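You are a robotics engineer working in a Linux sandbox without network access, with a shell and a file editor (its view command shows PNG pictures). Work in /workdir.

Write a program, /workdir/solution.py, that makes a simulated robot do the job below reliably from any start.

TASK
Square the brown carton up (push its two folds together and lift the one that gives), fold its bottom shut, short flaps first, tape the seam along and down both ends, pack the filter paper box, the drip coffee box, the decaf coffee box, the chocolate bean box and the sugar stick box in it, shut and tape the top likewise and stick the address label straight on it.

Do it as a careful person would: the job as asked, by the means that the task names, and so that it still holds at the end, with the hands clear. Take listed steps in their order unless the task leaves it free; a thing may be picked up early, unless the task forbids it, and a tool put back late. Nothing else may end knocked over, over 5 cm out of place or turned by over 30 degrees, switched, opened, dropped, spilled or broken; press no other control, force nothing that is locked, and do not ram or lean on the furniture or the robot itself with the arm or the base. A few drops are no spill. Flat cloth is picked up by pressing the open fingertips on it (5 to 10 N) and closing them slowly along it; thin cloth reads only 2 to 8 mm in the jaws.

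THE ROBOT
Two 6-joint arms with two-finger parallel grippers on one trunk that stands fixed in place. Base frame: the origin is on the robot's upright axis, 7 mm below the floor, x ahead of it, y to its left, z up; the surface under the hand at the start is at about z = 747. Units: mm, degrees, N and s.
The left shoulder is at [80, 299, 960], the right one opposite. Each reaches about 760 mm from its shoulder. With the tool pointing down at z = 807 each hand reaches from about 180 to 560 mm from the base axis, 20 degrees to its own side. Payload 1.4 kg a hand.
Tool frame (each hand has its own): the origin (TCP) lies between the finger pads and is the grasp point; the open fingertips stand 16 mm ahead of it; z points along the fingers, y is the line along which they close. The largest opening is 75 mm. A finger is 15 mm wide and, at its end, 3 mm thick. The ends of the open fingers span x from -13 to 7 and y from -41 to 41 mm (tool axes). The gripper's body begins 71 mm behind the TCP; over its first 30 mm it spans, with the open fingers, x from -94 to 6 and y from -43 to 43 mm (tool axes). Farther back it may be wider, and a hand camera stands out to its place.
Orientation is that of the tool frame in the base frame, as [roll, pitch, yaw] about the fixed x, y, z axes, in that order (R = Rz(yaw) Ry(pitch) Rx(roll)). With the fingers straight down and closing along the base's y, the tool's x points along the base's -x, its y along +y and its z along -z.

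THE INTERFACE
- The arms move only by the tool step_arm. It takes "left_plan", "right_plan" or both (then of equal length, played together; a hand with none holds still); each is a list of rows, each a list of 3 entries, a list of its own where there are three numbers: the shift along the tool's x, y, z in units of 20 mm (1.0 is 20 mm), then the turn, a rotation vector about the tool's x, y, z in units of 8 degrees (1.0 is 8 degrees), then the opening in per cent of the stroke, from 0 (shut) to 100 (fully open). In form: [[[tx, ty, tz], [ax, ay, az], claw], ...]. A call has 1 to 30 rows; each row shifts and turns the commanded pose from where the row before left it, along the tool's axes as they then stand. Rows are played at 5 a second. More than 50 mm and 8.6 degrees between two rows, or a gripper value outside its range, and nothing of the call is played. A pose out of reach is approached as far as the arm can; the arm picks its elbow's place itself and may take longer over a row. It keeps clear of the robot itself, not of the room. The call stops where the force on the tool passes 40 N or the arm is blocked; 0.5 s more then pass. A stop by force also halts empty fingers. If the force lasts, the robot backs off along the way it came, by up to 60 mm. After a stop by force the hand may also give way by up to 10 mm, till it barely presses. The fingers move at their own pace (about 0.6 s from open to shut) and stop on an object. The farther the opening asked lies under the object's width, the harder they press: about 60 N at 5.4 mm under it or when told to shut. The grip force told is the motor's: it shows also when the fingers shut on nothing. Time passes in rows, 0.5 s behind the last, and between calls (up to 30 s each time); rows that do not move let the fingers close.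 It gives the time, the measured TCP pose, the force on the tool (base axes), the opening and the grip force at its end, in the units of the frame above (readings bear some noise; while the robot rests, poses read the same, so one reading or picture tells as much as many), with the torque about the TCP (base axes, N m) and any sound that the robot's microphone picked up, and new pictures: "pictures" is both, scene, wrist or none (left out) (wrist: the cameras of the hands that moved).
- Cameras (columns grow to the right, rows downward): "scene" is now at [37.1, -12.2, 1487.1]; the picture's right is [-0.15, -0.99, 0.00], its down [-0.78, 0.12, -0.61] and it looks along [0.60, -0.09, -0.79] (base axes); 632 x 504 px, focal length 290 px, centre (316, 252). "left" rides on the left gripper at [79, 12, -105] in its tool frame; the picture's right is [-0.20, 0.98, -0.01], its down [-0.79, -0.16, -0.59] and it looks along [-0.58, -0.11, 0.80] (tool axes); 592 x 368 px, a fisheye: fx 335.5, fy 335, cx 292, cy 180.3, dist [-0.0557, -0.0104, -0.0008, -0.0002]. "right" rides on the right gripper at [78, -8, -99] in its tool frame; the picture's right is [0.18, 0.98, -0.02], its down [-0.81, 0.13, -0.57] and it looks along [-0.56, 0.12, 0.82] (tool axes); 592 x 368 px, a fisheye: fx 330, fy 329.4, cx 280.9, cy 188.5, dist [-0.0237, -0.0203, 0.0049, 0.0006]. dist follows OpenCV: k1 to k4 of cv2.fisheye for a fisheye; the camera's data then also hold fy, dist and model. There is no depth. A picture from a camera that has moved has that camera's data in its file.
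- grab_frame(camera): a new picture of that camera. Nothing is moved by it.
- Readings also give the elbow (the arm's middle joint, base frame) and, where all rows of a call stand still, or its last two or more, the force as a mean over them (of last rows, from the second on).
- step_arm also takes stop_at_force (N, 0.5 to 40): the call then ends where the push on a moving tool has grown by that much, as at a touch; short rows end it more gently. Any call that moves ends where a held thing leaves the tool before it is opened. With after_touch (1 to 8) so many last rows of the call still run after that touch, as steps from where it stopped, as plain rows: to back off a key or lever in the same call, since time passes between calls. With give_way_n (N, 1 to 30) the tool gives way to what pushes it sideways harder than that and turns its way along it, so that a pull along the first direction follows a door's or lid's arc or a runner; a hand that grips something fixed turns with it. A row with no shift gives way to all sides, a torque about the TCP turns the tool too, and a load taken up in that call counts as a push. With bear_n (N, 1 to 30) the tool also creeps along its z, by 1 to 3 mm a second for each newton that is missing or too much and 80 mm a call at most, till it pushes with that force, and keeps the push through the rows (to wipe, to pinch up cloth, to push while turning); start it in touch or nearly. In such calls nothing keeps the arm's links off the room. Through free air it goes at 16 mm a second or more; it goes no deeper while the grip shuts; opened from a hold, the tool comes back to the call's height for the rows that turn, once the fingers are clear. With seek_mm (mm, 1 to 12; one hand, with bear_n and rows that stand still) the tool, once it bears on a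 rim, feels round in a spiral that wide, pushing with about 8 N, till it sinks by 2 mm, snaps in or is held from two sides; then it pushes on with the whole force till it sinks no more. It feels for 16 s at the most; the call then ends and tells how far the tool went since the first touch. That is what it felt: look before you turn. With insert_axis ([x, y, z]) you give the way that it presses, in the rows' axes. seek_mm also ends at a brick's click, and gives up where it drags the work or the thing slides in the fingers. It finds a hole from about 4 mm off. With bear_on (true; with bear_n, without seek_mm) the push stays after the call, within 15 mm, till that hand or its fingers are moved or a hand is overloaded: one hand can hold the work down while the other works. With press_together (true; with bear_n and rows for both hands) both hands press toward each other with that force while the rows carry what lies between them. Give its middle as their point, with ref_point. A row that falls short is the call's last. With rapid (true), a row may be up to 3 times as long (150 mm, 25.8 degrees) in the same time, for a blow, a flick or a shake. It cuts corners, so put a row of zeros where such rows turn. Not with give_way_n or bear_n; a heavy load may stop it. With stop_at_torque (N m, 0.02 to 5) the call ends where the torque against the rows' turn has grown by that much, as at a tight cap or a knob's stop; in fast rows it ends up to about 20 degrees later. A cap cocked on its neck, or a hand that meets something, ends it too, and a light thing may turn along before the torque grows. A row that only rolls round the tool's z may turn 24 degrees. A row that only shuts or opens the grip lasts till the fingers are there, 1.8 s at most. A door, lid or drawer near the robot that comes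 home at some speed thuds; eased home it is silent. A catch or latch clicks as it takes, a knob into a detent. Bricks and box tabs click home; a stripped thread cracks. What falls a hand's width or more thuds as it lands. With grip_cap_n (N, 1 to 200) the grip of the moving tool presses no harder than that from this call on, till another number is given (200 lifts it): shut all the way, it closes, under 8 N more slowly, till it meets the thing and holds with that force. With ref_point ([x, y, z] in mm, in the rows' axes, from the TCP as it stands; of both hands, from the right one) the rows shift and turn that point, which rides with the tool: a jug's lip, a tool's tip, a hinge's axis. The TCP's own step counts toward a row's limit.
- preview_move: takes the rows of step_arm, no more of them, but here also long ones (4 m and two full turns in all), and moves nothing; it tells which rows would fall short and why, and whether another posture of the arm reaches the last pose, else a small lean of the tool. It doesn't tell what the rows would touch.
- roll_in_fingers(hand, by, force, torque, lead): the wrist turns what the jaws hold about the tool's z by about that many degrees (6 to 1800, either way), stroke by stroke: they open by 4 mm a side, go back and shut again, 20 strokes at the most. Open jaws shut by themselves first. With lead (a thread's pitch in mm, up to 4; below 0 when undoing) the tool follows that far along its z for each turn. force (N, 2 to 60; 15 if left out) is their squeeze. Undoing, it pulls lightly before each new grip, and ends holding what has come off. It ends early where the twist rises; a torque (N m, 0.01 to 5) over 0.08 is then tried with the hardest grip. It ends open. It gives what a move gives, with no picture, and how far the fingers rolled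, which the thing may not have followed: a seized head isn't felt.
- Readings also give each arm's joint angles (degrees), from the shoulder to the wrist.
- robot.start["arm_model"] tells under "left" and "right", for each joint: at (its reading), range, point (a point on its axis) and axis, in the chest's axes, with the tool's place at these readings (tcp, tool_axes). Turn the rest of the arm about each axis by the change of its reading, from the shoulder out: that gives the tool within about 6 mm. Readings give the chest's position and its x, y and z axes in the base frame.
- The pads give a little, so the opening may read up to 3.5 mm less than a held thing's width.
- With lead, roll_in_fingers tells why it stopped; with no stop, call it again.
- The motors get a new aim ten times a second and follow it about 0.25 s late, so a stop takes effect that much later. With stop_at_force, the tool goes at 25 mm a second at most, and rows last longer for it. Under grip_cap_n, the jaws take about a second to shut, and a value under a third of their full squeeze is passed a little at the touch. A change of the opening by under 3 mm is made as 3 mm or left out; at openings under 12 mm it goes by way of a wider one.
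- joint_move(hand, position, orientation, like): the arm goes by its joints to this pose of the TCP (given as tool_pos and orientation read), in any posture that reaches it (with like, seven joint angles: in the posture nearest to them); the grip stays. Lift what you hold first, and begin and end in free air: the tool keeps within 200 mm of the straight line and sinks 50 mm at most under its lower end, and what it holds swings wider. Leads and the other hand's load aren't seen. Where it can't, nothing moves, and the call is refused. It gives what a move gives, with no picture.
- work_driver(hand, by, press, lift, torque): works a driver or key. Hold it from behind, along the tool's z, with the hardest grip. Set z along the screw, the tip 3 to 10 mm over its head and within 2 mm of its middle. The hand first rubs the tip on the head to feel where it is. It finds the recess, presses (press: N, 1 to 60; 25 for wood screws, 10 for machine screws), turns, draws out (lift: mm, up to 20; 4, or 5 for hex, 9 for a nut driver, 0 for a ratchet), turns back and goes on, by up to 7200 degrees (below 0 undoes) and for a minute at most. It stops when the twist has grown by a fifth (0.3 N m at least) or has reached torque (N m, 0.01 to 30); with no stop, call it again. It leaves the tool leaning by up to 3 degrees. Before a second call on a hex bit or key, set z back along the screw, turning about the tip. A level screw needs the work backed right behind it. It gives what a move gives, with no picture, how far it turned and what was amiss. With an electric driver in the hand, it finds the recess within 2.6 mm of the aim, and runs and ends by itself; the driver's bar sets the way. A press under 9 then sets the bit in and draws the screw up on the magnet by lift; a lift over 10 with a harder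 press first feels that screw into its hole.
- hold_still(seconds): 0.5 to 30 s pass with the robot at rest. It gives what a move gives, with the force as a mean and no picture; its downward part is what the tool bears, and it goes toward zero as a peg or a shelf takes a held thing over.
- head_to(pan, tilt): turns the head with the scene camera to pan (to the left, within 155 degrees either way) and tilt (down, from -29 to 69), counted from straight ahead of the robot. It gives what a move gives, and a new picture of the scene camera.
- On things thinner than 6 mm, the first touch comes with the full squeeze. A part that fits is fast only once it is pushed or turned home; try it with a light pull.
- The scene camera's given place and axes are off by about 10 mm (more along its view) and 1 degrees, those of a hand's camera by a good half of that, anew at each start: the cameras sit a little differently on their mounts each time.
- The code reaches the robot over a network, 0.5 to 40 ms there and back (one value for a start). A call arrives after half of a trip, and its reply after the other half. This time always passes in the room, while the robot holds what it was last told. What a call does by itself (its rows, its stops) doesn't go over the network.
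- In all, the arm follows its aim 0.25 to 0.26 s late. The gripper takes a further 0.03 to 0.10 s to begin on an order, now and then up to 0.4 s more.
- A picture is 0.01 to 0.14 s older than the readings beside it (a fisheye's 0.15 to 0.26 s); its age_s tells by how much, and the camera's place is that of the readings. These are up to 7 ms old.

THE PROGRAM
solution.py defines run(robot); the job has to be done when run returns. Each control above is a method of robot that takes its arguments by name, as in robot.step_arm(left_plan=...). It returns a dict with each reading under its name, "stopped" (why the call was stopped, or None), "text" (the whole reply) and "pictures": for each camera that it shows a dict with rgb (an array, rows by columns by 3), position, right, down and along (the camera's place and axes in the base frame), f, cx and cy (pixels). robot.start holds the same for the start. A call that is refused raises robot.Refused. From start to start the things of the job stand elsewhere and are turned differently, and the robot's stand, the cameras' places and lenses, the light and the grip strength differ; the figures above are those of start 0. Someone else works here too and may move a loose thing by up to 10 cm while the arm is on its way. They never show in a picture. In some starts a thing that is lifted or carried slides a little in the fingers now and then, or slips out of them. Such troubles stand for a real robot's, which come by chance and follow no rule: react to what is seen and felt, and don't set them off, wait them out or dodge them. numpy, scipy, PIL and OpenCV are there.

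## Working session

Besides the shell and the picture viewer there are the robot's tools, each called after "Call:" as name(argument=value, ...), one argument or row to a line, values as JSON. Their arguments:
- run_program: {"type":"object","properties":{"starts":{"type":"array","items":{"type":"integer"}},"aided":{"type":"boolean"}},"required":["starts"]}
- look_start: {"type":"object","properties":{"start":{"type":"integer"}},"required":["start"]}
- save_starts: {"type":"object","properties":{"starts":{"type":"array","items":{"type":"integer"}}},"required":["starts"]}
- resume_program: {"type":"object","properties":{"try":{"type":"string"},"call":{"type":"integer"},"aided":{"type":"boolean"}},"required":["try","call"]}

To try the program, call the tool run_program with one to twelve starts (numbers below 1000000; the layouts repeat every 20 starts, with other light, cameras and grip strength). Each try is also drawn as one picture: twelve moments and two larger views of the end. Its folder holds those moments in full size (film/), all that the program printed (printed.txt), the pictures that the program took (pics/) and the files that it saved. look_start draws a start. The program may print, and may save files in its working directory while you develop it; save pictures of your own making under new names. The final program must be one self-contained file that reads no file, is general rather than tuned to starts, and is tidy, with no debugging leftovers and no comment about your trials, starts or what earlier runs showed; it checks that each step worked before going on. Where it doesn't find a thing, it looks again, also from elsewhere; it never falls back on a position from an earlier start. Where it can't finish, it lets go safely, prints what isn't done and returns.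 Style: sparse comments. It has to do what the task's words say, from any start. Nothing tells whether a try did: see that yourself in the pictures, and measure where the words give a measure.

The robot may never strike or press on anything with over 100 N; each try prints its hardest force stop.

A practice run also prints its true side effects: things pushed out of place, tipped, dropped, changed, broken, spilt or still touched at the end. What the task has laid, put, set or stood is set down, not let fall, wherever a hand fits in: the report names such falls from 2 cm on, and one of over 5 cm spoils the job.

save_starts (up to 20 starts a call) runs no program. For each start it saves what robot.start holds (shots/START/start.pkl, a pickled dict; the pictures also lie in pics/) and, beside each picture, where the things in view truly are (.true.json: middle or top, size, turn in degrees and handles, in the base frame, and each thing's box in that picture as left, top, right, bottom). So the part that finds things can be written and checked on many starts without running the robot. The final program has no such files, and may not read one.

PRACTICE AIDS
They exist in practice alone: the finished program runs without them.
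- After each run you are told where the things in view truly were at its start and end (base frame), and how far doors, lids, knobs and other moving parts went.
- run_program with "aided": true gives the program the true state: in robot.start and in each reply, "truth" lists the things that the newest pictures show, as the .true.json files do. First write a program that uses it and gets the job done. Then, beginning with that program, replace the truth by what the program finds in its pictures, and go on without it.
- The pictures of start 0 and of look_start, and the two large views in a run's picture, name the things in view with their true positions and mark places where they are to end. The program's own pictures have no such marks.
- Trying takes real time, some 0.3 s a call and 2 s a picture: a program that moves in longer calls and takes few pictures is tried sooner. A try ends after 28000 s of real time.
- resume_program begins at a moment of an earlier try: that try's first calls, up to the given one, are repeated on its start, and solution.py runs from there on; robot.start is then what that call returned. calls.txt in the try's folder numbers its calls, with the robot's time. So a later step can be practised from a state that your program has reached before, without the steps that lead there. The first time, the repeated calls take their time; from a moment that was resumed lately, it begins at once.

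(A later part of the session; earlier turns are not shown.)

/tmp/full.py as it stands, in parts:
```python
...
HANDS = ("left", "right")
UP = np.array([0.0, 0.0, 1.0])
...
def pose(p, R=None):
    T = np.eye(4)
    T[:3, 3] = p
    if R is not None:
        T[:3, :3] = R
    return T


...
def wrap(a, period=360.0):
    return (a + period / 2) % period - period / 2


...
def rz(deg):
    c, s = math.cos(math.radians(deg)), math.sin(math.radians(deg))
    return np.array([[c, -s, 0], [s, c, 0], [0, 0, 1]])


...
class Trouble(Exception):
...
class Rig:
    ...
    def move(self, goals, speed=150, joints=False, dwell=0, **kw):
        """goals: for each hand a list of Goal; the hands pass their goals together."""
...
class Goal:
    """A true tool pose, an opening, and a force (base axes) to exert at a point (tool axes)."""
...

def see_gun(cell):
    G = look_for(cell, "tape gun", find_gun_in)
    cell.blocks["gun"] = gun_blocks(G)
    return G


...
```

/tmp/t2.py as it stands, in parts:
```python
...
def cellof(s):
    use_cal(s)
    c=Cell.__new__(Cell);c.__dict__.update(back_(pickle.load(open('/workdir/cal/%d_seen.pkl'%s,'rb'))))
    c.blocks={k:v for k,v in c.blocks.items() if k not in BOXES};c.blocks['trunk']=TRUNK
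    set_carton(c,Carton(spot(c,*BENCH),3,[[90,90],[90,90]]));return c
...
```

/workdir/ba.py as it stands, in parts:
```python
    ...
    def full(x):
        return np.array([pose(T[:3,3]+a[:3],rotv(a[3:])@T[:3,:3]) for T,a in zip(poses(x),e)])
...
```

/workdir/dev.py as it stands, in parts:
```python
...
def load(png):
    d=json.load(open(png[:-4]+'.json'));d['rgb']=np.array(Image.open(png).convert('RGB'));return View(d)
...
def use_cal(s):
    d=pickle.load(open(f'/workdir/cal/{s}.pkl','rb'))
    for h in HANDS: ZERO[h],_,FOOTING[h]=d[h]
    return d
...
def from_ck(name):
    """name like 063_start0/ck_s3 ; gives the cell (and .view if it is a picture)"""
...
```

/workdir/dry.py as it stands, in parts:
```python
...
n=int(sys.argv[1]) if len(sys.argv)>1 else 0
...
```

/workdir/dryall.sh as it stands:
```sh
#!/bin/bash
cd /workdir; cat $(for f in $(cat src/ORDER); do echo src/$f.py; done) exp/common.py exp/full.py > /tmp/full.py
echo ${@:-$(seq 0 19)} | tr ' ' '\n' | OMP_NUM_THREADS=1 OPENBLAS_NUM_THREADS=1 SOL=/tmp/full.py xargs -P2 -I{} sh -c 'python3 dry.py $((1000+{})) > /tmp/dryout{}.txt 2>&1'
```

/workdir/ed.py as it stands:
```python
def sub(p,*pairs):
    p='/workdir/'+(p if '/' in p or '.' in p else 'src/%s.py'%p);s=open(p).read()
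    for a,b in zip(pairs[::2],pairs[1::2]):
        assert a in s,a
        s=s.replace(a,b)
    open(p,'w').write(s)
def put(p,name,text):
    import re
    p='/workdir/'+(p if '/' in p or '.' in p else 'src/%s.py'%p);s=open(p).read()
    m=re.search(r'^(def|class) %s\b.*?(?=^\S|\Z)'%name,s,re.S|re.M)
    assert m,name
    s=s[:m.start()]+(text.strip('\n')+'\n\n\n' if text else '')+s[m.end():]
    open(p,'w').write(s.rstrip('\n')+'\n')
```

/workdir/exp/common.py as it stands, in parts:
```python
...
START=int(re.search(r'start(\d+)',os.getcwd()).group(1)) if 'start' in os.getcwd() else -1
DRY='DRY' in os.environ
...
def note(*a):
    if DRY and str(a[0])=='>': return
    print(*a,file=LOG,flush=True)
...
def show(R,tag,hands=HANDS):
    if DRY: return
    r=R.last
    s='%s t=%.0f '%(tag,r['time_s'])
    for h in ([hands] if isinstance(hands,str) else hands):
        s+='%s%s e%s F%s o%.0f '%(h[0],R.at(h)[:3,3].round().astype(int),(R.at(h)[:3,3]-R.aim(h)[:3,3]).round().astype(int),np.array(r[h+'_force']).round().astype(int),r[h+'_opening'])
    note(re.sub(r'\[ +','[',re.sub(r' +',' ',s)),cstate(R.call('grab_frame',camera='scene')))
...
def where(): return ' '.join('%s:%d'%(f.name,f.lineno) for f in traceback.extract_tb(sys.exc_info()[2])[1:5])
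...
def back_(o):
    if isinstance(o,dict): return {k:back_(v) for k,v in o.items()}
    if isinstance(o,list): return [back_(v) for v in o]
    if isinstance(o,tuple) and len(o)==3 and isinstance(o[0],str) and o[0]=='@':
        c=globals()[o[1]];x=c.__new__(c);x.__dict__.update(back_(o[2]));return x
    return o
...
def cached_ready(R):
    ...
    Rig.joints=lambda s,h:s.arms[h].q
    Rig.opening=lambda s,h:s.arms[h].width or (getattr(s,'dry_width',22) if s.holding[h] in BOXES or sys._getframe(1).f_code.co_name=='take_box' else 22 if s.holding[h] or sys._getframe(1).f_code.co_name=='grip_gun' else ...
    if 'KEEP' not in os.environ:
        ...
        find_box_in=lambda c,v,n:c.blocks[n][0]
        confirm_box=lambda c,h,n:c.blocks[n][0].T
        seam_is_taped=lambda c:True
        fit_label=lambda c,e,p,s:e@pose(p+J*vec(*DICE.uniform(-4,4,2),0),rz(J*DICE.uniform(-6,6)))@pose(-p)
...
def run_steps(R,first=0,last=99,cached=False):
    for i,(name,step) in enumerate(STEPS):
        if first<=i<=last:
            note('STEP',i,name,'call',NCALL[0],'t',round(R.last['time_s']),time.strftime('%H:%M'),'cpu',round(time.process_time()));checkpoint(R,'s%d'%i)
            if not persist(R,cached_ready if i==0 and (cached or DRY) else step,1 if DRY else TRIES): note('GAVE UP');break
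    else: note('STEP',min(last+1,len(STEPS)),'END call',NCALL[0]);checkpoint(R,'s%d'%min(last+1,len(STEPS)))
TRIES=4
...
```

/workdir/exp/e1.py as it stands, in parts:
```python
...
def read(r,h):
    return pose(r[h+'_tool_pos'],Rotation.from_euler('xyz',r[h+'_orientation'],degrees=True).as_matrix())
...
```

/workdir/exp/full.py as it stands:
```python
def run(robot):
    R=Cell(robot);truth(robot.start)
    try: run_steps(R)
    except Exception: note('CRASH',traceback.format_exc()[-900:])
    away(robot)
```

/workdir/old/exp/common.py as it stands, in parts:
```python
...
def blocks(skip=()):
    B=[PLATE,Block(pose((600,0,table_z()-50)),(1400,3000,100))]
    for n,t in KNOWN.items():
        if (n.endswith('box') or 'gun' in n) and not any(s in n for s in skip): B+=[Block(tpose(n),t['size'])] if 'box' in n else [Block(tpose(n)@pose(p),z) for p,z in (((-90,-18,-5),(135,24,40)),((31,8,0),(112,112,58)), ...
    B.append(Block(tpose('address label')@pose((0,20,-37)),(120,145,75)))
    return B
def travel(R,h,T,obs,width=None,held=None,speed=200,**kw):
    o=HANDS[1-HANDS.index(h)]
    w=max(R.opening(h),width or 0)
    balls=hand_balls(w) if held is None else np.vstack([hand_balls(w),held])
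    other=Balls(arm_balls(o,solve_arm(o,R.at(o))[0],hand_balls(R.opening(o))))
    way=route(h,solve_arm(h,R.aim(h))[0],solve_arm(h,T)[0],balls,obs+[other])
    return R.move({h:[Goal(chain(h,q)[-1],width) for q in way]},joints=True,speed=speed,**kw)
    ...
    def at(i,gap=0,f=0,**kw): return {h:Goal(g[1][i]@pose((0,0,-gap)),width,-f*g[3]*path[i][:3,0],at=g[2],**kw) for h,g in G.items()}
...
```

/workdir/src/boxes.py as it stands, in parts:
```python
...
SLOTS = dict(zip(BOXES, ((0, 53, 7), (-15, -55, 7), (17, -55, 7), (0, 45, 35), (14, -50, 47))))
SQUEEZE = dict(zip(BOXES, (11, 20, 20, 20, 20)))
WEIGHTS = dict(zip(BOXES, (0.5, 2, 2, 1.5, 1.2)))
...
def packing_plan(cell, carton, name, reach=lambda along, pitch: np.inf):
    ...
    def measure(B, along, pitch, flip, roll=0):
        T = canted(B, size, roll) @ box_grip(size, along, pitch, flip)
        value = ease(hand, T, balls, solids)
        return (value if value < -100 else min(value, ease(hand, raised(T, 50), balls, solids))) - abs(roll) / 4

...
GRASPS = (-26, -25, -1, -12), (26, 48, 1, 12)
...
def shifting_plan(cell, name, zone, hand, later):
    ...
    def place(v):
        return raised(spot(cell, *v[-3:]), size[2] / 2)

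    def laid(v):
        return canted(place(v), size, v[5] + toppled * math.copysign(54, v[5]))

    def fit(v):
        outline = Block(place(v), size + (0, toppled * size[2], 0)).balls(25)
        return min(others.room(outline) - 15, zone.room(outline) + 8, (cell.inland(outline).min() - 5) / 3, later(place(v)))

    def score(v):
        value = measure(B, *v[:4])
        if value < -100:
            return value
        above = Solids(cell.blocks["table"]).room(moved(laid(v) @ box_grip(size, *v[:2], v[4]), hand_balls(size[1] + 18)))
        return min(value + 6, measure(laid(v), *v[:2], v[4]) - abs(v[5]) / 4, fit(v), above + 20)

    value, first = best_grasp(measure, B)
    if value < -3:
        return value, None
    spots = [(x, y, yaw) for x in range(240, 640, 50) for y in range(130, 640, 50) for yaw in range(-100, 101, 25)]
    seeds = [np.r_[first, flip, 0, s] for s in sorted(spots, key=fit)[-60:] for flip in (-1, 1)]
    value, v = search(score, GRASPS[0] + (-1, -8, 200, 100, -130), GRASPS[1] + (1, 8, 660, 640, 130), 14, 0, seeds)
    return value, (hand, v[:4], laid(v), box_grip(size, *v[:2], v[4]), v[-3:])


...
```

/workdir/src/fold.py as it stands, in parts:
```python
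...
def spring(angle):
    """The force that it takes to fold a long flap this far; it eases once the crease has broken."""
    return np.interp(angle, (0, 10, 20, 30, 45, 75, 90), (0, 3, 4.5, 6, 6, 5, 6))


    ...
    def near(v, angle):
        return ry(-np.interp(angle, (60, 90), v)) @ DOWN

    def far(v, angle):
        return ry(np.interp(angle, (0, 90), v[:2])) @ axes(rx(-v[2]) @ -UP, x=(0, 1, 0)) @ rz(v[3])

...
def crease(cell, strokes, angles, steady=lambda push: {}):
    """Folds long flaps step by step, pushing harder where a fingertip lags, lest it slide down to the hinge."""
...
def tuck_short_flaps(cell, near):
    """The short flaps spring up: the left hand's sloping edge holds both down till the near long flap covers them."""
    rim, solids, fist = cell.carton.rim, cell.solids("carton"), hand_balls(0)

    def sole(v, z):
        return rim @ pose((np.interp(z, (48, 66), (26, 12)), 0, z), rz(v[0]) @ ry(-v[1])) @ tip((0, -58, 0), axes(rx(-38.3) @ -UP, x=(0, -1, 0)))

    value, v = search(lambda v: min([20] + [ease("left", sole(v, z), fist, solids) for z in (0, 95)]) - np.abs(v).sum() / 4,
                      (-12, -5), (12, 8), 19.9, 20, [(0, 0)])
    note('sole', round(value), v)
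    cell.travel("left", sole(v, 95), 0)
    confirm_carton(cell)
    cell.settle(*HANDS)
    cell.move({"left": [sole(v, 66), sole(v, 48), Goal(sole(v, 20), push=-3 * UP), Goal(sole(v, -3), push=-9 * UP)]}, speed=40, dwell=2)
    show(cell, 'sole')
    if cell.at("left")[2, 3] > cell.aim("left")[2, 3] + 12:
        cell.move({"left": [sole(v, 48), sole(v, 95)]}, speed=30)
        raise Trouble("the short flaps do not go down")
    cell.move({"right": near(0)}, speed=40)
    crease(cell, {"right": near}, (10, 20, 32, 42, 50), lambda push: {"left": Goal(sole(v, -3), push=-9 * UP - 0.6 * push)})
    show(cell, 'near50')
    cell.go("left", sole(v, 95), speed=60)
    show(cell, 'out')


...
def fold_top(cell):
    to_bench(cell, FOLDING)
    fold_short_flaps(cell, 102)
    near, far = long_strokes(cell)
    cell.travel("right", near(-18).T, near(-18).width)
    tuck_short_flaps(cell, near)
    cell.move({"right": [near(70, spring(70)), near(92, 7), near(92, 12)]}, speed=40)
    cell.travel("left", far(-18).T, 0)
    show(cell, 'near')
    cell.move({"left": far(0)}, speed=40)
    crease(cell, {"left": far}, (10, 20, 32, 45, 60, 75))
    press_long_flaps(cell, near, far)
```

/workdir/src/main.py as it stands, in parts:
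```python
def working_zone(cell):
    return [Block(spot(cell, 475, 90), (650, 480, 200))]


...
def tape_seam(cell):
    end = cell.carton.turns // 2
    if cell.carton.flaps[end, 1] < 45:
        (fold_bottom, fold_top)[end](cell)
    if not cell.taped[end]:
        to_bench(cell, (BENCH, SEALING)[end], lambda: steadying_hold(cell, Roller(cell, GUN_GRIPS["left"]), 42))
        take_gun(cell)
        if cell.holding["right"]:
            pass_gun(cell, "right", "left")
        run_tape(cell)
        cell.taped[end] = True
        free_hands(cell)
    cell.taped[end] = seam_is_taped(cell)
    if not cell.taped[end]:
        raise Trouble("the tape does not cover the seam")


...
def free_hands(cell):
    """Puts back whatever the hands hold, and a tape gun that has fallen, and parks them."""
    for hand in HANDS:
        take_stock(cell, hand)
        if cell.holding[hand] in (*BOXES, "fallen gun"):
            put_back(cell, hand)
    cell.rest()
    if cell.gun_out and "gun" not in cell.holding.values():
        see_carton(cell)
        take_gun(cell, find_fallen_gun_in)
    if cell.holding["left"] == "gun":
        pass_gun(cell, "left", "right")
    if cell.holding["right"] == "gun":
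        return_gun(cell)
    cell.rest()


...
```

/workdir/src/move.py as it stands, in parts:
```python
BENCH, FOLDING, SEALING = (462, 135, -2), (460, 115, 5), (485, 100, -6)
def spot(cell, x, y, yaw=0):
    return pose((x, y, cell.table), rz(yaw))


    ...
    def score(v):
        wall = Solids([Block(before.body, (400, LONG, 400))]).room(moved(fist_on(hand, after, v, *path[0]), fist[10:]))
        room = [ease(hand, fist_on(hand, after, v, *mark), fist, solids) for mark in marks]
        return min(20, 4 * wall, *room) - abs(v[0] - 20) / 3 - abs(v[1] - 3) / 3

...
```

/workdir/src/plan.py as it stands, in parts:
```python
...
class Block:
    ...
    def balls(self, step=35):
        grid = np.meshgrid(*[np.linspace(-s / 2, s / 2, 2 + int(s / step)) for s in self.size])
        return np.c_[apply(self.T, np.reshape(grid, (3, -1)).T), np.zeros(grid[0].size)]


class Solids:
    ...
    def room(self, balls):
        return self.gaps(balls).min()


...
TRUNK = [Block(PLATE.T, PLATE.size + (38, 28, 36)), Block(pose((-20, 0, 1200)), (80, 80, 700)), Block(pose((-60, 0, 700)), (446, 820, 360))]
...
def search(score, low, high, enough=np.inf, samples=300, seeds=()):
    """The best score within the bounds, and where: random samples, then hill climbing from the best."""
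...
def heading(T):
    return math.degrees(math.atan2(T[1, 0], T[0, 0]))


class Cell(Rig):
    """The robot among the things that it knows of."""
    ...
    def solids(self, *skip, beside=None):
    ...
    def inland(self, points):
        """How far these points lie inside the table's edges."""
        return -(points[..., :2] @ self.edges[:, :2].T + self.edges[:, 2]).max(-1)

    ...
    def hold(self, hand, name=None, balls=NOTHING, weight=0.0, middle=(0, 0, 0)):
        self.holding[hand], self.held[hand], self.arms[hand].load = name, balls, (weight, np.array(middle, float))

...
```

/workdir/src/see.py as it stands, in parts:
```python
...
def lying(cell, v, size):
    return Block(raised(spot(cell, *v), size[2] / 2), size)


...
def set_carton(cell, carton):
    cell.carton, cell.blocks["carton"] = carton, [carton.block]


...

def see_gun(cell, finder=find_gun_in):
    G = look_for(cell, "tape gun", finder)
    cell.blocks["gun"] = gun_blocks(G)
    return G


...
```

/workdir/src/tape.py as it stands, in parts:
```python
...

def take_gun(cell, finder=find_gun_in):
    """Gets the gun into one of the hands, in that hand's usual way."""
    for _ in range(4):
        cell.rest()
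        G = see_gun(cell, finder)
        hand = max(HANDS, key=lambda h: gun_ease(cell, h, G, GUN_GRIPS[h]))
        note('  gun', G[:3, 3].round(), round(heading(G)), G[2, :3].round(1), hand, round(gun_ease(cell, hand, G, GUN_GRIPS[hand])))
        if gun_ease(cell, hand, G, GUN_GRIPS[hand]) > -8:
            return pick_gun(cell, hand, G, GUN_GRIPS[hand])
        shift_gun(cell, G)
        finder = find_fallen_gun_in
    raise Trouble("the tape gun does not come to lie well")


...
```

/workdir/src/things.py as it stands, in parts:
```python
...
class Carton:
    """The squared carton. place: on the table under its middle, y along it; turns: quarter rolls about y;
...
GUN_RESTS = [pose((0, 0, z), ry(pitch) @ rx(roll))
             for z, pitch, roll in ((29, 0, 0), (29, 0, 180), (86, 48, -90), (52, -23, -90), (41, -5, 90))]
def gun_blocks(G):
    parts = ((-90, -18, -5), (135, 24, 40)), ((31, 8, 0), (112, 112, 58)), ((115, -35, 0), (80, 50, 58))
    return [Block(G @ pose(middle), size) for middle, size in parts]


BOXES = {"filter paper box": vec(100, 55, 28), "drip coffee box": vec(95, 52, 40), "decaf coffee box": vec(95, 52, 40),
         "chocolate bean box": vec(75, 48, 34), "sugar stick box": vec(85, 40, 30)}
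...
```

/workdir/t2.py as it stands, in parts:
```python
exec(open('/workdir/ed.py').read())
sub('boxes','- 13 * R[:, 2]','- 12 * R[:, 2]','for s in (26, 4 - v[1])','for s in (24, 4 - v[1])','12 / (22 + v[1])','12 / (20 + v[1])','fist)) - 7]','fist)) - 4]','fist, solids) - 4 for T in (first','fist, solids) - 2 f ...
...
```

```bash
cd /workdir && for d in runs/07[89]_start* runs/080_start*; do grep -E '^(near50|out|near) t' $d/log.txt | sed -E 's/^([a-z0-9]+) .* r\[[^]]*\] e(\[[^]]*\]) F(\[[^]]*\]).*C\[([0-9]+).*btf=([0-9]+).*/\1 e\2 F\3 \4 a\5/' | tr '\n' ' ' | sed "s|^|${d:5} |; s/_start/:/; s/near50/n/g; s/out/o/g; s/near/N/g" | cut -c1-170; echo; done | grep -v '^$'
```

```text
078:1 n e[-16 -7 -25] F[-9 -3 3] 560 a9 o t=1125 l[491 62 949] e[4 2 -2] F[-2 0 -1] o0 r[408 89 862] e[-4 -9 -25] F[-2 -1 1] o70  C[576 120 792] y-85 t90 bbf=90 bw=88 ltf
078:12 n e[-3 1 -1] F[-5 -2 4] 537 a50 o e[-2 2 2] F[-6 -2 5] 542 a45 N e[-1 -2 0] F[0 -1 14] 547 a90 
078:18 n e[-3 4 2] F[-9 -4 5] 535 a47 o e[-2 4 2] F[-4 -2 5] 535 a47 N e[1 2 -2] F[-1 0 13] 543 a90 
078:3 n e[-2 -1 -1] F[-6 -1 4] 537 a50 o e[-1 -1 -1] F[-4 0 5] 537 a51 N e[1 -3 -1] F[-1 -1 12] 546 a90 
078:4 n e[-1 0 -1] F[-8 -3 6] 536 a51 o e[2 0 1] F[-4 -2 5] 541 a49 N e[4 -1 0] F[-1 0 13] 541 a90 
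078:6 n e[-3 2 3] F[-7 -3 6] 538 a46 o e[-3 2 3] F[-4 -2 5] 538 a47 N e[-2 -2 -1] F[0 0 13] 545 a90 
078:8 n e[10 -2 0] F[-4 -1 3] 535 a56 o e[11 -2 2] F[-3 -2 4] 535 a55 N e[12 -6 -2] F[0 1 12] 535 a90 
078:9 n e[-1 2 -1] F[-5 -2 5] 538 a50 o e[-1 3 0] F[-5 -2 5] 539 a50 N e[-1 2 -1] F[0 -2 13] 545 a90 
079:10 n e[-5 4 8] F[-11 -4 11] 545 a33 o e[-1 4 6] F[-4 0 8] 547 a36 N e[1 -1 0] F[0 0 12] 547 a90 
079:220 n e[-4 5 7] F[-9 -3 8] 546 a34 o e[-1 5 7] F[-5 -2 5] 558 a26 N e[-37 -35 -74] F[-1 0 0] 586 a15 n e[-4 5 7] F[-9 -5 9] 545 a35 o e[-1 5 3] F[-5 -1 7] 546 a40 N e
079:222 n e[-5 2 5] F[-9 -5 8] 543 a38 o e[-2 4 8] F[-4 -1 6] 555 a29 N e[-38 -35 -71] F[0 0 1] 588 a16 n e[-6 0 4] F[-10 -6 7] 539 a38 o e[-2 2 7] F[-4 -2 5] 551 a30 N e
079:227 n e[-3 0 7] F[-10 -5 8] 548 a35 o e[1 2 6] F[-4 -1 4] 566 a21 N e[-36 -37 -72] F[0 0 2] 588 a15 n e[-3 0 8] F[-9 -5 9] 543 a36 o e[0 1 6] F[-4 -2 7] 545 a38 N e[0
079:234 n e[-2 0 7] F[-8 -5 7] 544 a38 o e[-1 0 7] F[-5 -1 6] 545 a38 N e[0 -1 -1] F[-1 0 13] 552 a90 
079:235 n e[-4 2 6] F[-6 -3 7] 545 a35 o e[0 2 5] F[-4 -2 6] 560 a25 N e[-40 -40 -76] F[0 0 0] 586 a16 n e[-4 -3 4] F[-10 -6 9] 541 a39 o e[-1 0 6] F[-5 -2 6] 549 a32 N e
079:237 n e[-2 2 7] F[-8 -4 8] 545 a36 o e[1 3 6] F[-5 -2 5] 562 a24 N e[-39 -40 -77] F[0 0 1] 587 a14 n e[-3 0 8] F[-9 -6 8] 543 a34 o e[3 2 2] F[-3 -1 3] 564 a22 N e[-3
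079:6 n e[-2 5 8] F[-10 -3 8] 543 a39 o e[1 6 7] F[-4 0 6] 545 a40 N e[1 1 -1] F[0 0 12] 553 a90 
080:16 n e[-2 -1 2] F[-5 -4 6] 541 a46 o e[-1 0 3] F[-4 -2 5] 542 a45 N e[-4 -1 -1] F[0 -1 13] 548 a90 
080:19 n e[0 -1 -2] F[-6 -3 4] 538 a52 o e[2 1 3] F[-5 -2 5] 545 a44 N e[3 -3 1] F[0 -2 13] 545 a90 
080:222 n e[0 1 -2] F[-5 -2 6] 538 a51 o e[1 4 3] F[-4 -1 4] 547 a40 N e[1 1 -1] F[-1 -1 13] 547 a90 
080:234 n e[0 2 2] F[-5 -2 5] 544 a45 o e[0 2 3] F[-5 -2 5] 545 a43 N e[0 -1 -1] F[-1 -1 12] 550 a90 
080:237 n e[-2 0 2] F[-8 -5 7] 540 a45 o e[-1 2 5] F[-4 -1 6] 547 a38 N e[-2 1 -2] F[0 0 13] 548 a90 
080:244 n e[-2 0 2] F[-5 -2 4] 542 a45 o e[-2 1 4] F[-4 0 6] 545 a41 N e[-2 1 -1] F[-1 -1 13] 551 a90 
080:251 n e[-4 0 3] F[-10 -6 8] 542 a42 o e[-1 3 7] F[-4 -2 4] 554 a31 N e[-38 -40 -74] F[0 0 0] 589 a18 n e[-5 -4 2] F[-10 -6 6] 541 a41 o e[-2 -1 4] F[-5 -2 5] 547 a37 
```

```bash
cd /workdir && cat > /tmp/e.py <<'E'
exec(open('/workdir/ed.py').read())
sub('fold','''    show(cell, 'near50')
''','''    show(cell, 'near50')
    cell.move({"right": near(32, 2.5), "left": Goal(sole(v, -3), push=-6 * UP)}, speed=40)
''','''    cell.move({"right": [near(70, spring(70)), near(92, 7), near(92, 12)]}, speed=40)
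    cell.travel("left", far(-18).T, 0)
    show(cell, 'near')
    cell.move({"left": far(0)}, speed=40)
    crease(cell, {"left": far}, (10, 20, 32, 45, 60, 75))
''','''    cell.travel("left", far(-18).T, 0)
    show(cell, 'near')
    cell.move({"left": far(0)}, speed=40)
    crease(cell, {"left": far, "right": lambda angle, force: near(30 + 0.7 * angle, force)}, (10, 20, 30, 40, 50, 62, 75))
    show(cell, 'both')
''')
# dry-run troubles
sub('exp/common.py','''        confirm_box=lambda c,h,n:c.blocks[n][0].T
''','''        def scatter(c,n,size,at,r,turn):
            for _ in range(200):
                b=lying(c,(*(at[:2,3]+DICE.uniform(*r)*rz(DICE.uniform(0,360))[:2,0]),heading(at)+DICE.uniform(-turn,turn)),size)
                if c.solids(n,'table').room(b.balls(15))>1 and c.inland(b.balls()).min()>10 and np.linalg.norm(b.T[:2,3]-(80,299))<690: c.blocks[n]=[b];note('  scatter',n[:5],b.T[:2,3].round(),round(heading(b.T)),size);return True
        EVENTS=[0]
        def confirm_box(c,h,n):
            b=c.blocks[n][0]
            if START>=3000 and EVENTS[0]<3 and DICE.random()<0.15 and scatter(c,n,b.size,b.T,(40,100),20): EVENTS[0]+=1;raise Trouble('moved')
            return b.T
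        def bstate(c,n,F,h='left'):
            if START>=3000 and EVENTS[0]<4 and c.holding[h]==n and DICE.random()<0.15 and scatter(c,n,BOXES[n][[0,2,1] if DICE.random()<.3 else [0,1,2]],F,(0,120),60):
                EVENTS[0]+=1;c.hold(h);raise Trouble('slipped')
        def find_fallen_gun_in(c,v,*a): return c.blocks['gun'][0].T@pose((90,18,5))
        find_gun_in=find_fallen_gun_in
''',"1 if DRY else TRIES","(1 if START<3000 else 7) if DRY else TRIES","or sys._getframe(1).f_code.co_name=='take_box' else 22 if s.holding[h] or sys._getframe(1).f_code.co_name=='grip_gun' else 3","or sys._getframe(1).f_code.co_name in('take_box','grip_gun') else 22 if s.holding[h] else 3")
E
python3 /tmp/e.py; sed -i "s/| uniq | cut/| grep -vE 'TROUBLE (moved|slipped)' | uniq | cut/" dsum; time ./dryall.sh 1000 1005 1008 1003; ./dsum 2000 2005 2008 2003; ./lg d 2005 1 1; grep -h '  gun \[' /tmp/dry_start200[0358]/log.txt
```

```text
2000 744:   File "/tmp/full.py", line 973, in chroma
    smooth = cv2.GaussianBlur(view.rgb.astype(np.float32), (0, 0), 0.7)
                              ^^^^^^^^
AttributeError: 'NoneType' object has no attribute 'rgb'

2005 748:   File "/tmp/full.py", line 973, in chroma
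    smooth = cv2.GaussianBlur(view.rgb.astype(np.float32), (0, 0), 0.7)
                              ^^^^^^^^
AttributeError: 'NoneType' object has no attribute 'rgb'

2008 753:   File "/tmp/full.py", line 973, in chroma
    smooth = cv2.GaussianBlur(view.rgb.astype(np.float32), (0, 0), 0.7)
                              ^^^^^^^^
AttributeError: 'NoneType' object has no attribute 'rgb'

2003 736:   File "/tmp/full.py", line 973, in chroma
    smooth = cv2.GaussianBlur(view.rgb.astype(np.float32), (0, 0), 0.7)
                              ^^^^^^^^
AttributeError: 'NoneType' object has no attribute 'rgb'

STEP 1 make room call 2 t 5 12:57 cpu 0
CRASH ^^^^^^^^^^^^^^^^^^^^^^^^^^^^^^^^^^^^^^^^^^^^
 File "/tmp/full.py", line 2698, in persist
 step(cell)
 ~~~~^^^^^^
 File "/tmp/full.py", line 2600, in make_room
 find_things(cell)
 ~~~~~~~~~~~^^^^^^
 File "/tmp/full.py", line 1421, in find_things
 cell.gun_home = see_gun(cell)
 ~~~~~~~^^^^^^
 File "/tmp/full.py", line 1367, in see_gun
 G = look_for(cell, "tape gun", finder)
 File "/tmp/full.py", line 1309, in look_for
 found = finder(cell, view, *args)
 File "/tmp/full.py", line 1155, in find_gun_in
 mask = coloured(view, "red")
 File "/tmp/full.py", line 994, in coloured
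 tint, light = chroma(view)
 ~~~~~~^^^^^^
 File "/tmp/full.py", line 973, in chroma
 smooth = cv2.GaussianBlur(view.rgb.astype(np.float32), (0, 0), 0.7)
 ^^^^^^^^
AttributeError: 'NoneType' object has no attribute 'rgb'

real	0m1.305s
user	0m2.175s
sys	0m0.231s
```

```bash
cd /workdir && cat > /tmp/e.py <<'E'
exec(open('/workdir/ed.py').read())
sub('see','def see_gun(cell, finder=find_gun_in):','def see_gun(cell):','"tape gun", finder)','"tape gun", find_fallen_gun_in if cell.gun_out else find_gun_in)')
sub('tape','def take_gun(cell, finder=find_gun_in):','def take_gun(cell):','see_gun(cell, finder)','see_gun(cell)','''        finder = find_fallen_gun_in
''','')
sub('main','take_gun(cell, find_fallen_gun_in)','take_gun(cell)')
E
python3 /tmp/e.py; time ./dryall.sh 1000 1005 1008 1003; ./dsum 2000 2005 2008 2003; ./lg d 2005 1 1; grep -h '  gun \[' /tmp/dry_start200[0358]/log.txt
```

```text
2000 744: END|
2005 748: END|
2008 753: END|
2003 736: END|
STEP 1 make room call 2 t 5 12:57 cpu 0
shift drip left 0 28 [-10 24 -1 11] [440 380 0]
shift decaf left 0 15 [-12 12 0 10] [584 386 -25]
shift sugar left 0 10 [-26 46 -1 -7] [388 454 -4]
left [('choco', np.True_), ('filte', np.True_)]
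fetch chocolate -162 -31 [3.2 60 9.8 43.7 106.4] [627 69] 39
fetch chocolate -23 -21 [3.3 44.3 33.7 31.4 106] [605 104] 26
fetch filter -131 -29 [3.4 60 12.5 42.2 109.2] [660 246] 60
fetch chocolate -23 -21 [3.3 44.3 33.7 31.4 106] [605 104] 26
fetch filter -21 -15 [3.8 60 37.9 33.7 108.3] [609 267] 76
fetch filter -8 -4 [3.6 30.5 1.2 12.8 115.6] [580 273] 80
fetch filter 0 -1 [1 5 48 5 -59.7] [579 268] 81
fetch chocolate -23 -21 [3.3 44.3 33.7 31.4 106] [605 104] 26
left [('filte', np.True_), ('choco', np.True_)]
  gun [ 471. -283.  773.] 7 [0. 0. 1.] right 19
  gun [ 471. -283.  773.] 7 [0. 0. 1.] right 19
  gun [ 469. -187.  765.] -5 [0. 0. 1.] right 47
  gun [ 469. -187.  765.] -5 [0. 0. 1.] right 47
  gun [ 490. -357.  777.] -12 [0. 0. 1.] right 47
  gun [ 490. -357.  777.] -12 [0. 0. 1.] right 47
  gun [ 468. -221.  782.] -16 [0. 0. 1.] right 47
  gun [ 468. -221.  782.] -16 [0. 0. 1.] right 47
real	5m25.742s
user	9m29.379s
sys	0m0.336s
```

```bash
cd /workdir && cat /tmp/t2.py | head -20; cat > /tmp/a.py <<'E'
exec(open('/tmp/t2.py').read().split('for s in (0,1')[0])
for s in range(20):
    c=cellof(s);ys=np.arange(200,900,5.)
    L=[ys[c.inland(np.c_[np.full(len(ys),x),ys])>0].max() for x in (330,450,600)]
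    xs=np.arange(100,500,5.);F=xs[c.inland(np.c_[xs,np.full(len(xs),380)])>0].min()
    print(s,'left',*map(int,L),'front',int(F),*['%s(%d,%d,%d)'%(n[:2],*c.blocks[n][0].T[:2,3],wrap(heading(c.blocks[n][0].T),180)) for n in BOXES])
carton = Carton(spot(c, *BENCH), 3)
for n in BOXES: t=time.time();print(n,packing_plan(c,carton,n)[:2],round(time.time()-t,1))
E
python3 /tmp/a.py; grep ^STEP /tmp/dry_start2005/log.txt | awk '{print $2,$NF}' | tr '\n' ';'
```

```text
exec(open('/workdir/dev.py').read())
from_ck('')
def cellof(s):
    use_cal(s)
    c=Cell.__new__(Cell);c.__dict__.update(back_(pickle.load(open('/workdir/cal/%d_seen.pkl'%s,'rb'))))
    c.blocks={k:v for k,v in c.blocks.items() if k not in BOXES};c.blocks['trunk']=TRUNK
    set_carton(c,Carton(spot(c,*BENCH),3,[[90,90],[90,90]]));return c
for s in (0,1,4,6,8,9,10,12,13,18):
  cell=cellof(s)
  for hand in HANDS:
    balls, others = hand_balls(24), cell.solids("carton")
    solids, target = Solids(cell.solids("feeder").blocks + cell.blocks["feeder"][:1]), cell.carton.rim @ pose(LABEL_SPOT)
    def parts(v):
        taking, laying = label_grip(v[0], *v[2:]), label_grip(*v[1:])
        a = [ease(hand, cell.label @ pose(p) @ taking, balls[8:], solids) for p in ((0, 0, 0), (-22, 0, 0), (-10, 0, 100))]
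        b = [ease(hand, target @ pose(p) @ laying, balls, others) - 10 for p in ((0, 0, 0), (18, 0, 90), (-35, 0, 10))]
        return a,b
    def score(v):
        a,b=parts(v)
        return min([10] + a+b) - abs(v[0] - 20) / 10 - abs(v[1] - 28) / 5 - abs(v[2]) / 15
0 0;1 0;2 162;3 199;4 200;5 204;6 208;7 254;8 304;9 312;10 316;11 440;Traceback (most recent call last):
  File "/tmp/a.py", line 6, in <module>
    print(s,'left',*map(int,L),'front',int(F),*['%s(%d,%d,%d)'%(n[:2],*c.blocks[n][0].T[:2,3],wrap(heading(c.blocks[n][0].T),180)) for n in BOXES])
                                                                       ~~~~~~~~^^^
KeyError: 'filter paper box'
```

```bash
cd /workdir && cat >> dev.py <<'E'
def seen(s):
    from_ck('');use_cal(s)
    c=Cell.__new__(Cell);c.__dict__.update(back_(pickle.load(open('/workdir/cal/%d_seen.pkl'%s,'rb'))));c.blocks['trunk']=TRUNK;return c
E
sed -i "1s/.*/exec(open('\/workdir\/dev.py').read());cellof=seen/" /tmp/a.py; python3 /tmp/a.py
```

```text
0 left 560 555 545 front 255 fi(617,100,-57) dr(555,224,-8) de(620,367,89) ch(439,298,-2) su(322,360,9)
1 left 600 615 625 front 190 fi(311,304,-69) dr(227,456,45) de(419,260,-13) ch(366,435,40) su(214,301,-25)
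2 left 560 565 575 front 255 fi(577,372,82) dr(397,390,10) de(639,204,65) ch(309,208,-67) su(454,254,-67)
3 left 635 640 645 front 260 fi(718,388,64) dr(607,485,42) de(313,312,-85) ch(345,469,63) su(658,110,46)
4 left 690 690 695 front 235 fi(579,535,34) dr(586,380,44) de(330,421,14) ch(455,446,-17) su(458,378,-3)
5 left 515 505 485 front 300 fi(713,220,68) dr(376,188,-85) de(507,234,35) ch(669,34,58) su(623,-76,-15)
6 left 550 550 545 front 185 fi(612,303,67) dr(251,253,70) de(486,279,81) ch(556,-52,-74) su(367,348,-87)
7 left 685 715 715 front 315 fi(531,593,10) dr(360,330,89) de(546,449,-42) ch(416,572,-74) su(716,561,-6)
8 left 625 625 615 front 295 fi(659,31,78) dr(443,503,15) de(719,415,-48) ch(692,241,-76) su(383,407,68)
9 left 605 615 620 front 190 fi(404,396,2) dr(315,478,-76) de(260,307,24) ch(589,343,57) su(448,293,-64)
10 left 530 520 500 front 190 fi(274,241,20) dr(313,397,-81) de(517,277,-6) ch(473,167,-21) su(508,364,52)
11 left 550 545 540 front 275 fi(347,245,69) dr(657,177,-12) de(598,369,21) ch(490,390,-81) su(517,213,0)
12 left 545 535 525 front 200 fi(360,432,28) dr(376,311,87) de(480,166,-69) ch(286,244,-6) su(579,258,-60)
13 left 650 660 670 front 190 fi(427,500,27) dr(293,433,-10) de(434,380,35) ch(570,321,-37) su(235,263,66)
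14 left 625 630 625 front 325 fi(624,398,-26) dr(526,299,-18) de(509,455,18) ch(698,190,26) su(403,402,-32)
15 left 605 610 610 front 285 fi(512,453,-61) dr(729,355,-78) de(548,265,20) ch(644,259,88) su(349,238,-5)
16 left 585 585 585 front 310 fi(468,247,38) dr(693,79,-80) de(612,331,12) ch(475,464,32) su(671,230,11)
17 left 645 645 650 front 200 fi(316,492,-41) dr(561,355,-89) de(557,491,-61) ch(406,349,60) su(265,382,64)
18 left 605 605 605 front 190 fi(271,292,-4) dr(601,325,-34) de(403,414,-21) ch(243,152,-3) su(464,303,2)
19 left 550 565 580 front 220 fi(605,335,-74) dr(490,411,16) de(625,148,-33) ch(453,254,62) su(345,278,2)
filter paper box (np.float64(6.199381379207459), array([39. , -8.2])) 1.6
drip coffee box (np.float64(8.630003899306939), array([15.2, 41.1])) 1.7
decaf coffee box (np.float64(8.05723039272136), array([11.7, 38.9])) 1.7
chocolate bean box (np.float64(9.427793013067026), array([  8.8, -16.9])) 1.7
sugar stick box (np.float64(10.688949108835905), array([11.5, 40.4])) 1.8
```

```bash
cd /workdir && cat > /tmp/e.py <<'E'
exec(open('/workdir/ed.py').read())
sub('boxes','''SQUEEZE =''','''# Where each had best wait on the table, so that there is room for all.
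WAITING = dict(zip(BOXES, ((355, 340), (485, 340), (475, 445), (345, 440), (600, 380))))
SQUEEZE =''','''        return min(others.room(outline) - 15, zone.room(outline) + 8, (cell.inland(outline).min() - 5) / 3, later(place(v)))
''','''        room = min(12, others.room(outline) - 12, zone.room(outline) + 8, (cell.inland(outline).min() - 5) / 2)
        return min(room, later(place(v))) if room > -15 else room - 200
''','''    def score(v):
        value = measure(B, *v[:4])
        if value < -100:
            return value
''','''    def room(v):
        value = min(measure(B, *v[:4]) + 6, fit(v))
        if value < -90:
            return value
''','''        return min(value + 6, measure(laid(v), *v[:2], v[4]) - abs(v[5]) / 4, fit(v), above + 20)
''','''        return min(value, measure(laid(v), *v[:2], v[4]) - abs(v[5]) / 4, above + 20)

    def astray(v):
        return np.linalg.norm(np.subtract(v[-3:-1], WAITING[name])) ** 0.5 / 2
''','''    seeds = [np.r_[first, flip, 0, s] for s in sorted(spots, key=fit)[-60:] for flip in (-1, 1)]
    value, v = search(score, GRASPS[0] + (-1, -8, 200, 100, -130), GRASPS[1] + (1, 8, 660, 640, 130), 14, 0, seeds)
    return value, (hand,''','''    seeds = [np.r_[first, flip, 0, s] for s in sorted(spots, key=lambda s: astray(s) - fit(s))[:60] for flip in (-1, 1)]
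    v = search(lambda v: room(v) - astray(v), GRASPS[0] + (-1, -8, 200, 100, -130), GRASPS[1] + (1, 8, 660, 640, 130), 10, 0, seeds)[1]
    return room(v), (hand,''','''    spots = [(x, y, yaw) for x in range(240, 640, 50) for y in range(130, 640, 50) for yaw in range(-100, 101, 25)]
''','''    spots = [WAITING[name], *itertools.product(range(240, 640, 50), range(140, 640, 50))]
    spots = [(*at, yaw) for at in spots for yaw in range(-100, 101, 25)]
''')
sub('main','spot(cell, 475, 90), (650, 480, 200)','spot(cell, 475, 80), (650, 460, 200)')
E
python3 /tmp/e.py; (time ./dryall.sh 1005 1000 1010 1012 ) 2>&1 | grep real; ./dsum 2005 2000 2010 2012; for s in 2005 2000 2010 2012; do ./lg d $s 1 7 | grep -E '^(shift|fetch|left|pack|STEP [278])'; done
```

```text
real	3m5.494s
2005 748: END|
2000 744: END|
2010 734:  tight 30 persist tape_seam run_tape| tight 32 tape_seam run_tape lead|END|
2012 734:  tight 29 persist tape_seam run_tape| tight 31 tape_seam run_tape lead|END|
shift drip left 0 12 [0 37 -1 9] [485 351 -10]
shift decaf left 0 10 [-22 23 0 5] [475 445 0]
shift sugar left 0 12 [-26 44 -1 -7] [602 400 76]
left [('choco', np.True_), ('filte', np.True_)]
fetch chocolate -162 -31 [3.2 60 9.8 43.7 106.4] [627 69] 39
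shift chocolate left 0 12 [13 -15 1 -12] [359 438 -97]
fetch filter -131 -29 [3.4 60 12.5 42.2 109.2] [660 246] 60
shift filter left 0 6 [24 -16 1 -11] [366 349 3]
left []
STEP 2 square the carton call 59 t 161 13:04 cpu 48
left []
left []
STEP 7 pack the boxes call 209 t 592 13:04 cpu 65
pack filter 6 [38.7 -8.3] 6
pack drip 9 [14.9 41] 9
pack decaf 8 [9.9 37.4] 8
pack chocolate 9 [9.8 -16.6] 9
pack sugar 11 [11.1 40.4] 11
shift chocolate left 0 12 [-10 24 -1 11] [345 440 0]
shift drip left 0 12 [-13 3 0 3] [492 361 30]
shift filter left 0 12 [2 28 -1 2] [439 454 92]
left []
left []
STEP 2 square the carton call 35 t 82 13:03 cpu 12
left []
left []
STEP 7 pack the boxes call 184 t 505 13:04 cpu 28
pack filter 6 [39 -8.3] 6
pack drip 9 [14.5 40.7] 9
pack decaf 8 [0 35.1] -106
shift decaf left 0 12 [-3 33 -1 -11] [475 445 -75]
pack decaf 8 [12.4 39.4] 8
pack chocolate 9 [12.6 -15.6] 9
pack sugar 11 [17.7 40.5] 10
shift filter left 0 12 [8 -10 0 12] [401 368 95]
shift chocolate left 0 11 [-25 7 -1 -4] [396 471 -2]
shift decaf left 0 6 [19 15 0 4] [492 445 46]
left []
left []
STEP 2 square the carton call 35 t 83 13:05 cpu 15
left []
left []
STEP 7 pack the boxes call 185 t 515 13:05 cpu 30
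pack filter 7 [31 -11.2] 5
pack drip 8 [15.7 41.3] 8
pack decaf 8 [12.1 38.9] 8
pack chocolate 9 [6.7 -17.6] 9
pack sugar 11 [28.7 43.1] 4
shift sugar left 0 12 [2 18 -1 -12] [585 384 -25]
pack sugar 11 [11.5 40.4] 11
shift chocolate left 0 12 [-4 -5 -1 6] [460 463 -69]
shift drip left 0 12 [-16 20 -1 -6] [487 350 3]
shift decaf left 0 12 [25 17 0 5] [550 453 97]
shift sugar left 0 12 [-3 9 0 8] [373 342 2]
left []
left []
STEP 2 square the carton call 44 t 105 13:05 cpu 22
left []
left []
STEP 7 pack the boxes call 193 t 536 13:06 cpu 38
pack filter 7 [31.8 -10.5] 4
pack drip 9 [11.3 38.3] 8
pack decaf 8 [11.7 38.9] 8
pack chocolate 10 [-0.6 -20.1] 10
pack sugar 11 [11.5 40.4] 11
```

```bash
cd /workdir && cat > exp/gdry.py <<'E'
def run(robot):
    R=Cell(robot);cached_ready(R);R.gun_home=see_gun(R)
    set_carton(R,Carton(spot(R,*BENCH),1,[[90,90],[0,0]]))
    for n in BOXES: R.blocks[n]=[lying(R,(*WAITING[n],0),BOXES[n])]
    for k in range(10):
        for _ in range(999):
            G=spot(R,DICE.uniform(330,600),DICE.uniform(-380,60),DICE.uniform(-180,180))@GUN_RESTS[k%5];b=np.vstack([b.balls() for b in gun_blocks(G)])
            if R.solids('gun','table').room(b)>3 and R.inland(G[:3,3])>40: break
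        R.blocks['gun']=gun_blocks(G);R.gun_out=True;t=time.time();note('CASE',k%5)
        try: free_hands(R)
        except Trouble as e:
            note('TROUBLE',e,where())
            for h in HANDS: R.hold(h)
        note('took',round(time.time()-t))
E
cat $(for f in $(cat src/ORDER); do echo src/$f.py; done) exp/common.py exp/gdry.py > /tmp/g.py; for s in 2001 2004; do OMP_NUM_THREADS=1 SOL=/tmp/g.py python3 dry.py $s | head -12 | grep -B8 Error & done; wait; for s in 2001 2004; do grep -v 'gun plan\|hover' /tmp/dry_start$s/log.txt | sed -E 's/ +/ /g; s/\. / /g; s/\[ /[/g; s/\.\]/]/g; s/\[[^]]*\] (left|right)/\1/' | tr '\n' ' ' | sed 's/CASE/\n/g' | cut -c1-260; done
```

```text
table 739 
 0  gun [385 -171 768] 166 right -130  gun [320 -110 768] 120 right 47 took 1 
 1  gun [480 -203 768] 127 left -210  gun [275 -80 768] 92 left 14 took 3 
 2  gun [360 -127 825] 118 right -183  gun [476 -116 788] -11 right 28 took 8 
 3  gun [541 -38 791] -8 left -216 TROUBLE the tape gun lies where no hand can take it free_hands:2683 take_gun:1872 shift_gun:1858 took 1 
 4  gun [456 -142 780] 45 left -110  gun [455 -205 787] 5 right 30 took 4 
 0  gun [346 -56 768] -66 right -3 took 0 
 1  gun [361 -155 768] 168 left -151  gun [331 -104 768] -146 left 9 took 3 
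 2  gun [534 -188 825] -171 left -66  gun [553 -225 788] -75 right -124 TROUBLE the tape gun lies where no hand can take it free_hands:2683 take_gun:1872 shift_gun:1858 took 5 
 3  gun [472 -172 791] 119 right -153  gun [559 -229 788] -89 right -133 TROUBLE the tape gun lies where no hand can take it free_hands:2683 take_gun:1872 shift_gun:1858 took 6 
 4  gun [394 -248 780] 30 left -102  gun [570 -290 787] -11 right 28 took 6 
table 746 
 0  gun [478 -357 775] 29 right 8 took 0 
 1  gun [375 -113 775] 120 left -144  gun [423 -115 775] 14 left 22 took 5 
 2  gun [584 -127 832] -156 left -63  gun [569 -252 795] -79 right -129 TROUBLE the tape gun lies where no hand can take it free_hands:2683 take_gun:1872 shift_gun:1858 took 4 
 3  gun [558 -315 798] -67 left -212  gun [540 -220 795] -75 right -123 TROUBLE the tape gun lies where no hand can take it free_hands:2683 take_gun:1872 shift_gun:1858 took 5 
 4  gun [597 -277 787] 5 left -114 TROUBLE the tape gun lies where no hand can take it free_hands:2683 take_gun:1872 shift_gun:1858 took 1 
 0  gun [534 -337 775] 67 right 47 took 0 
 1  gun [517 -56 775] -125 left -140 TROUBLE the tape gun lies where no hand can take it free_hands:2683 take_gun:1872 shift_gun:1858 took 1 
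 2  gun [504 -122 832] -66 left -206 TROUBLE the tape gun lies where no hand can take it free_hands:2683 take_gun:1872 shift_gun:1858 took 1 
 3  gun [572 -299 798] 59 right -140  gun [570 -224 795] -70 right -128 TROUBLE the tape gun lies where no hand can take it free_hands:2683 take_gun:1872 shift_gun:1858 took 4 
 4  gun [421 -113 787] -159 right -161  gun [574 -233 793] 118 right -157 TROUBLE the tape gun lies where no hand can take it free_hands:2683 take_gun:1872 shift_gun:1858 took 6 cut: write error: Broken pipe
Exception ignored on flushing sys.stdout:
BrokenPipeError: [Errno 32] Broken pipe
cut: write error: Broken pipe
Exception ignored on flushing sys.stdout:
BrokenPipeError: [Errno 32] Broken pipe
```

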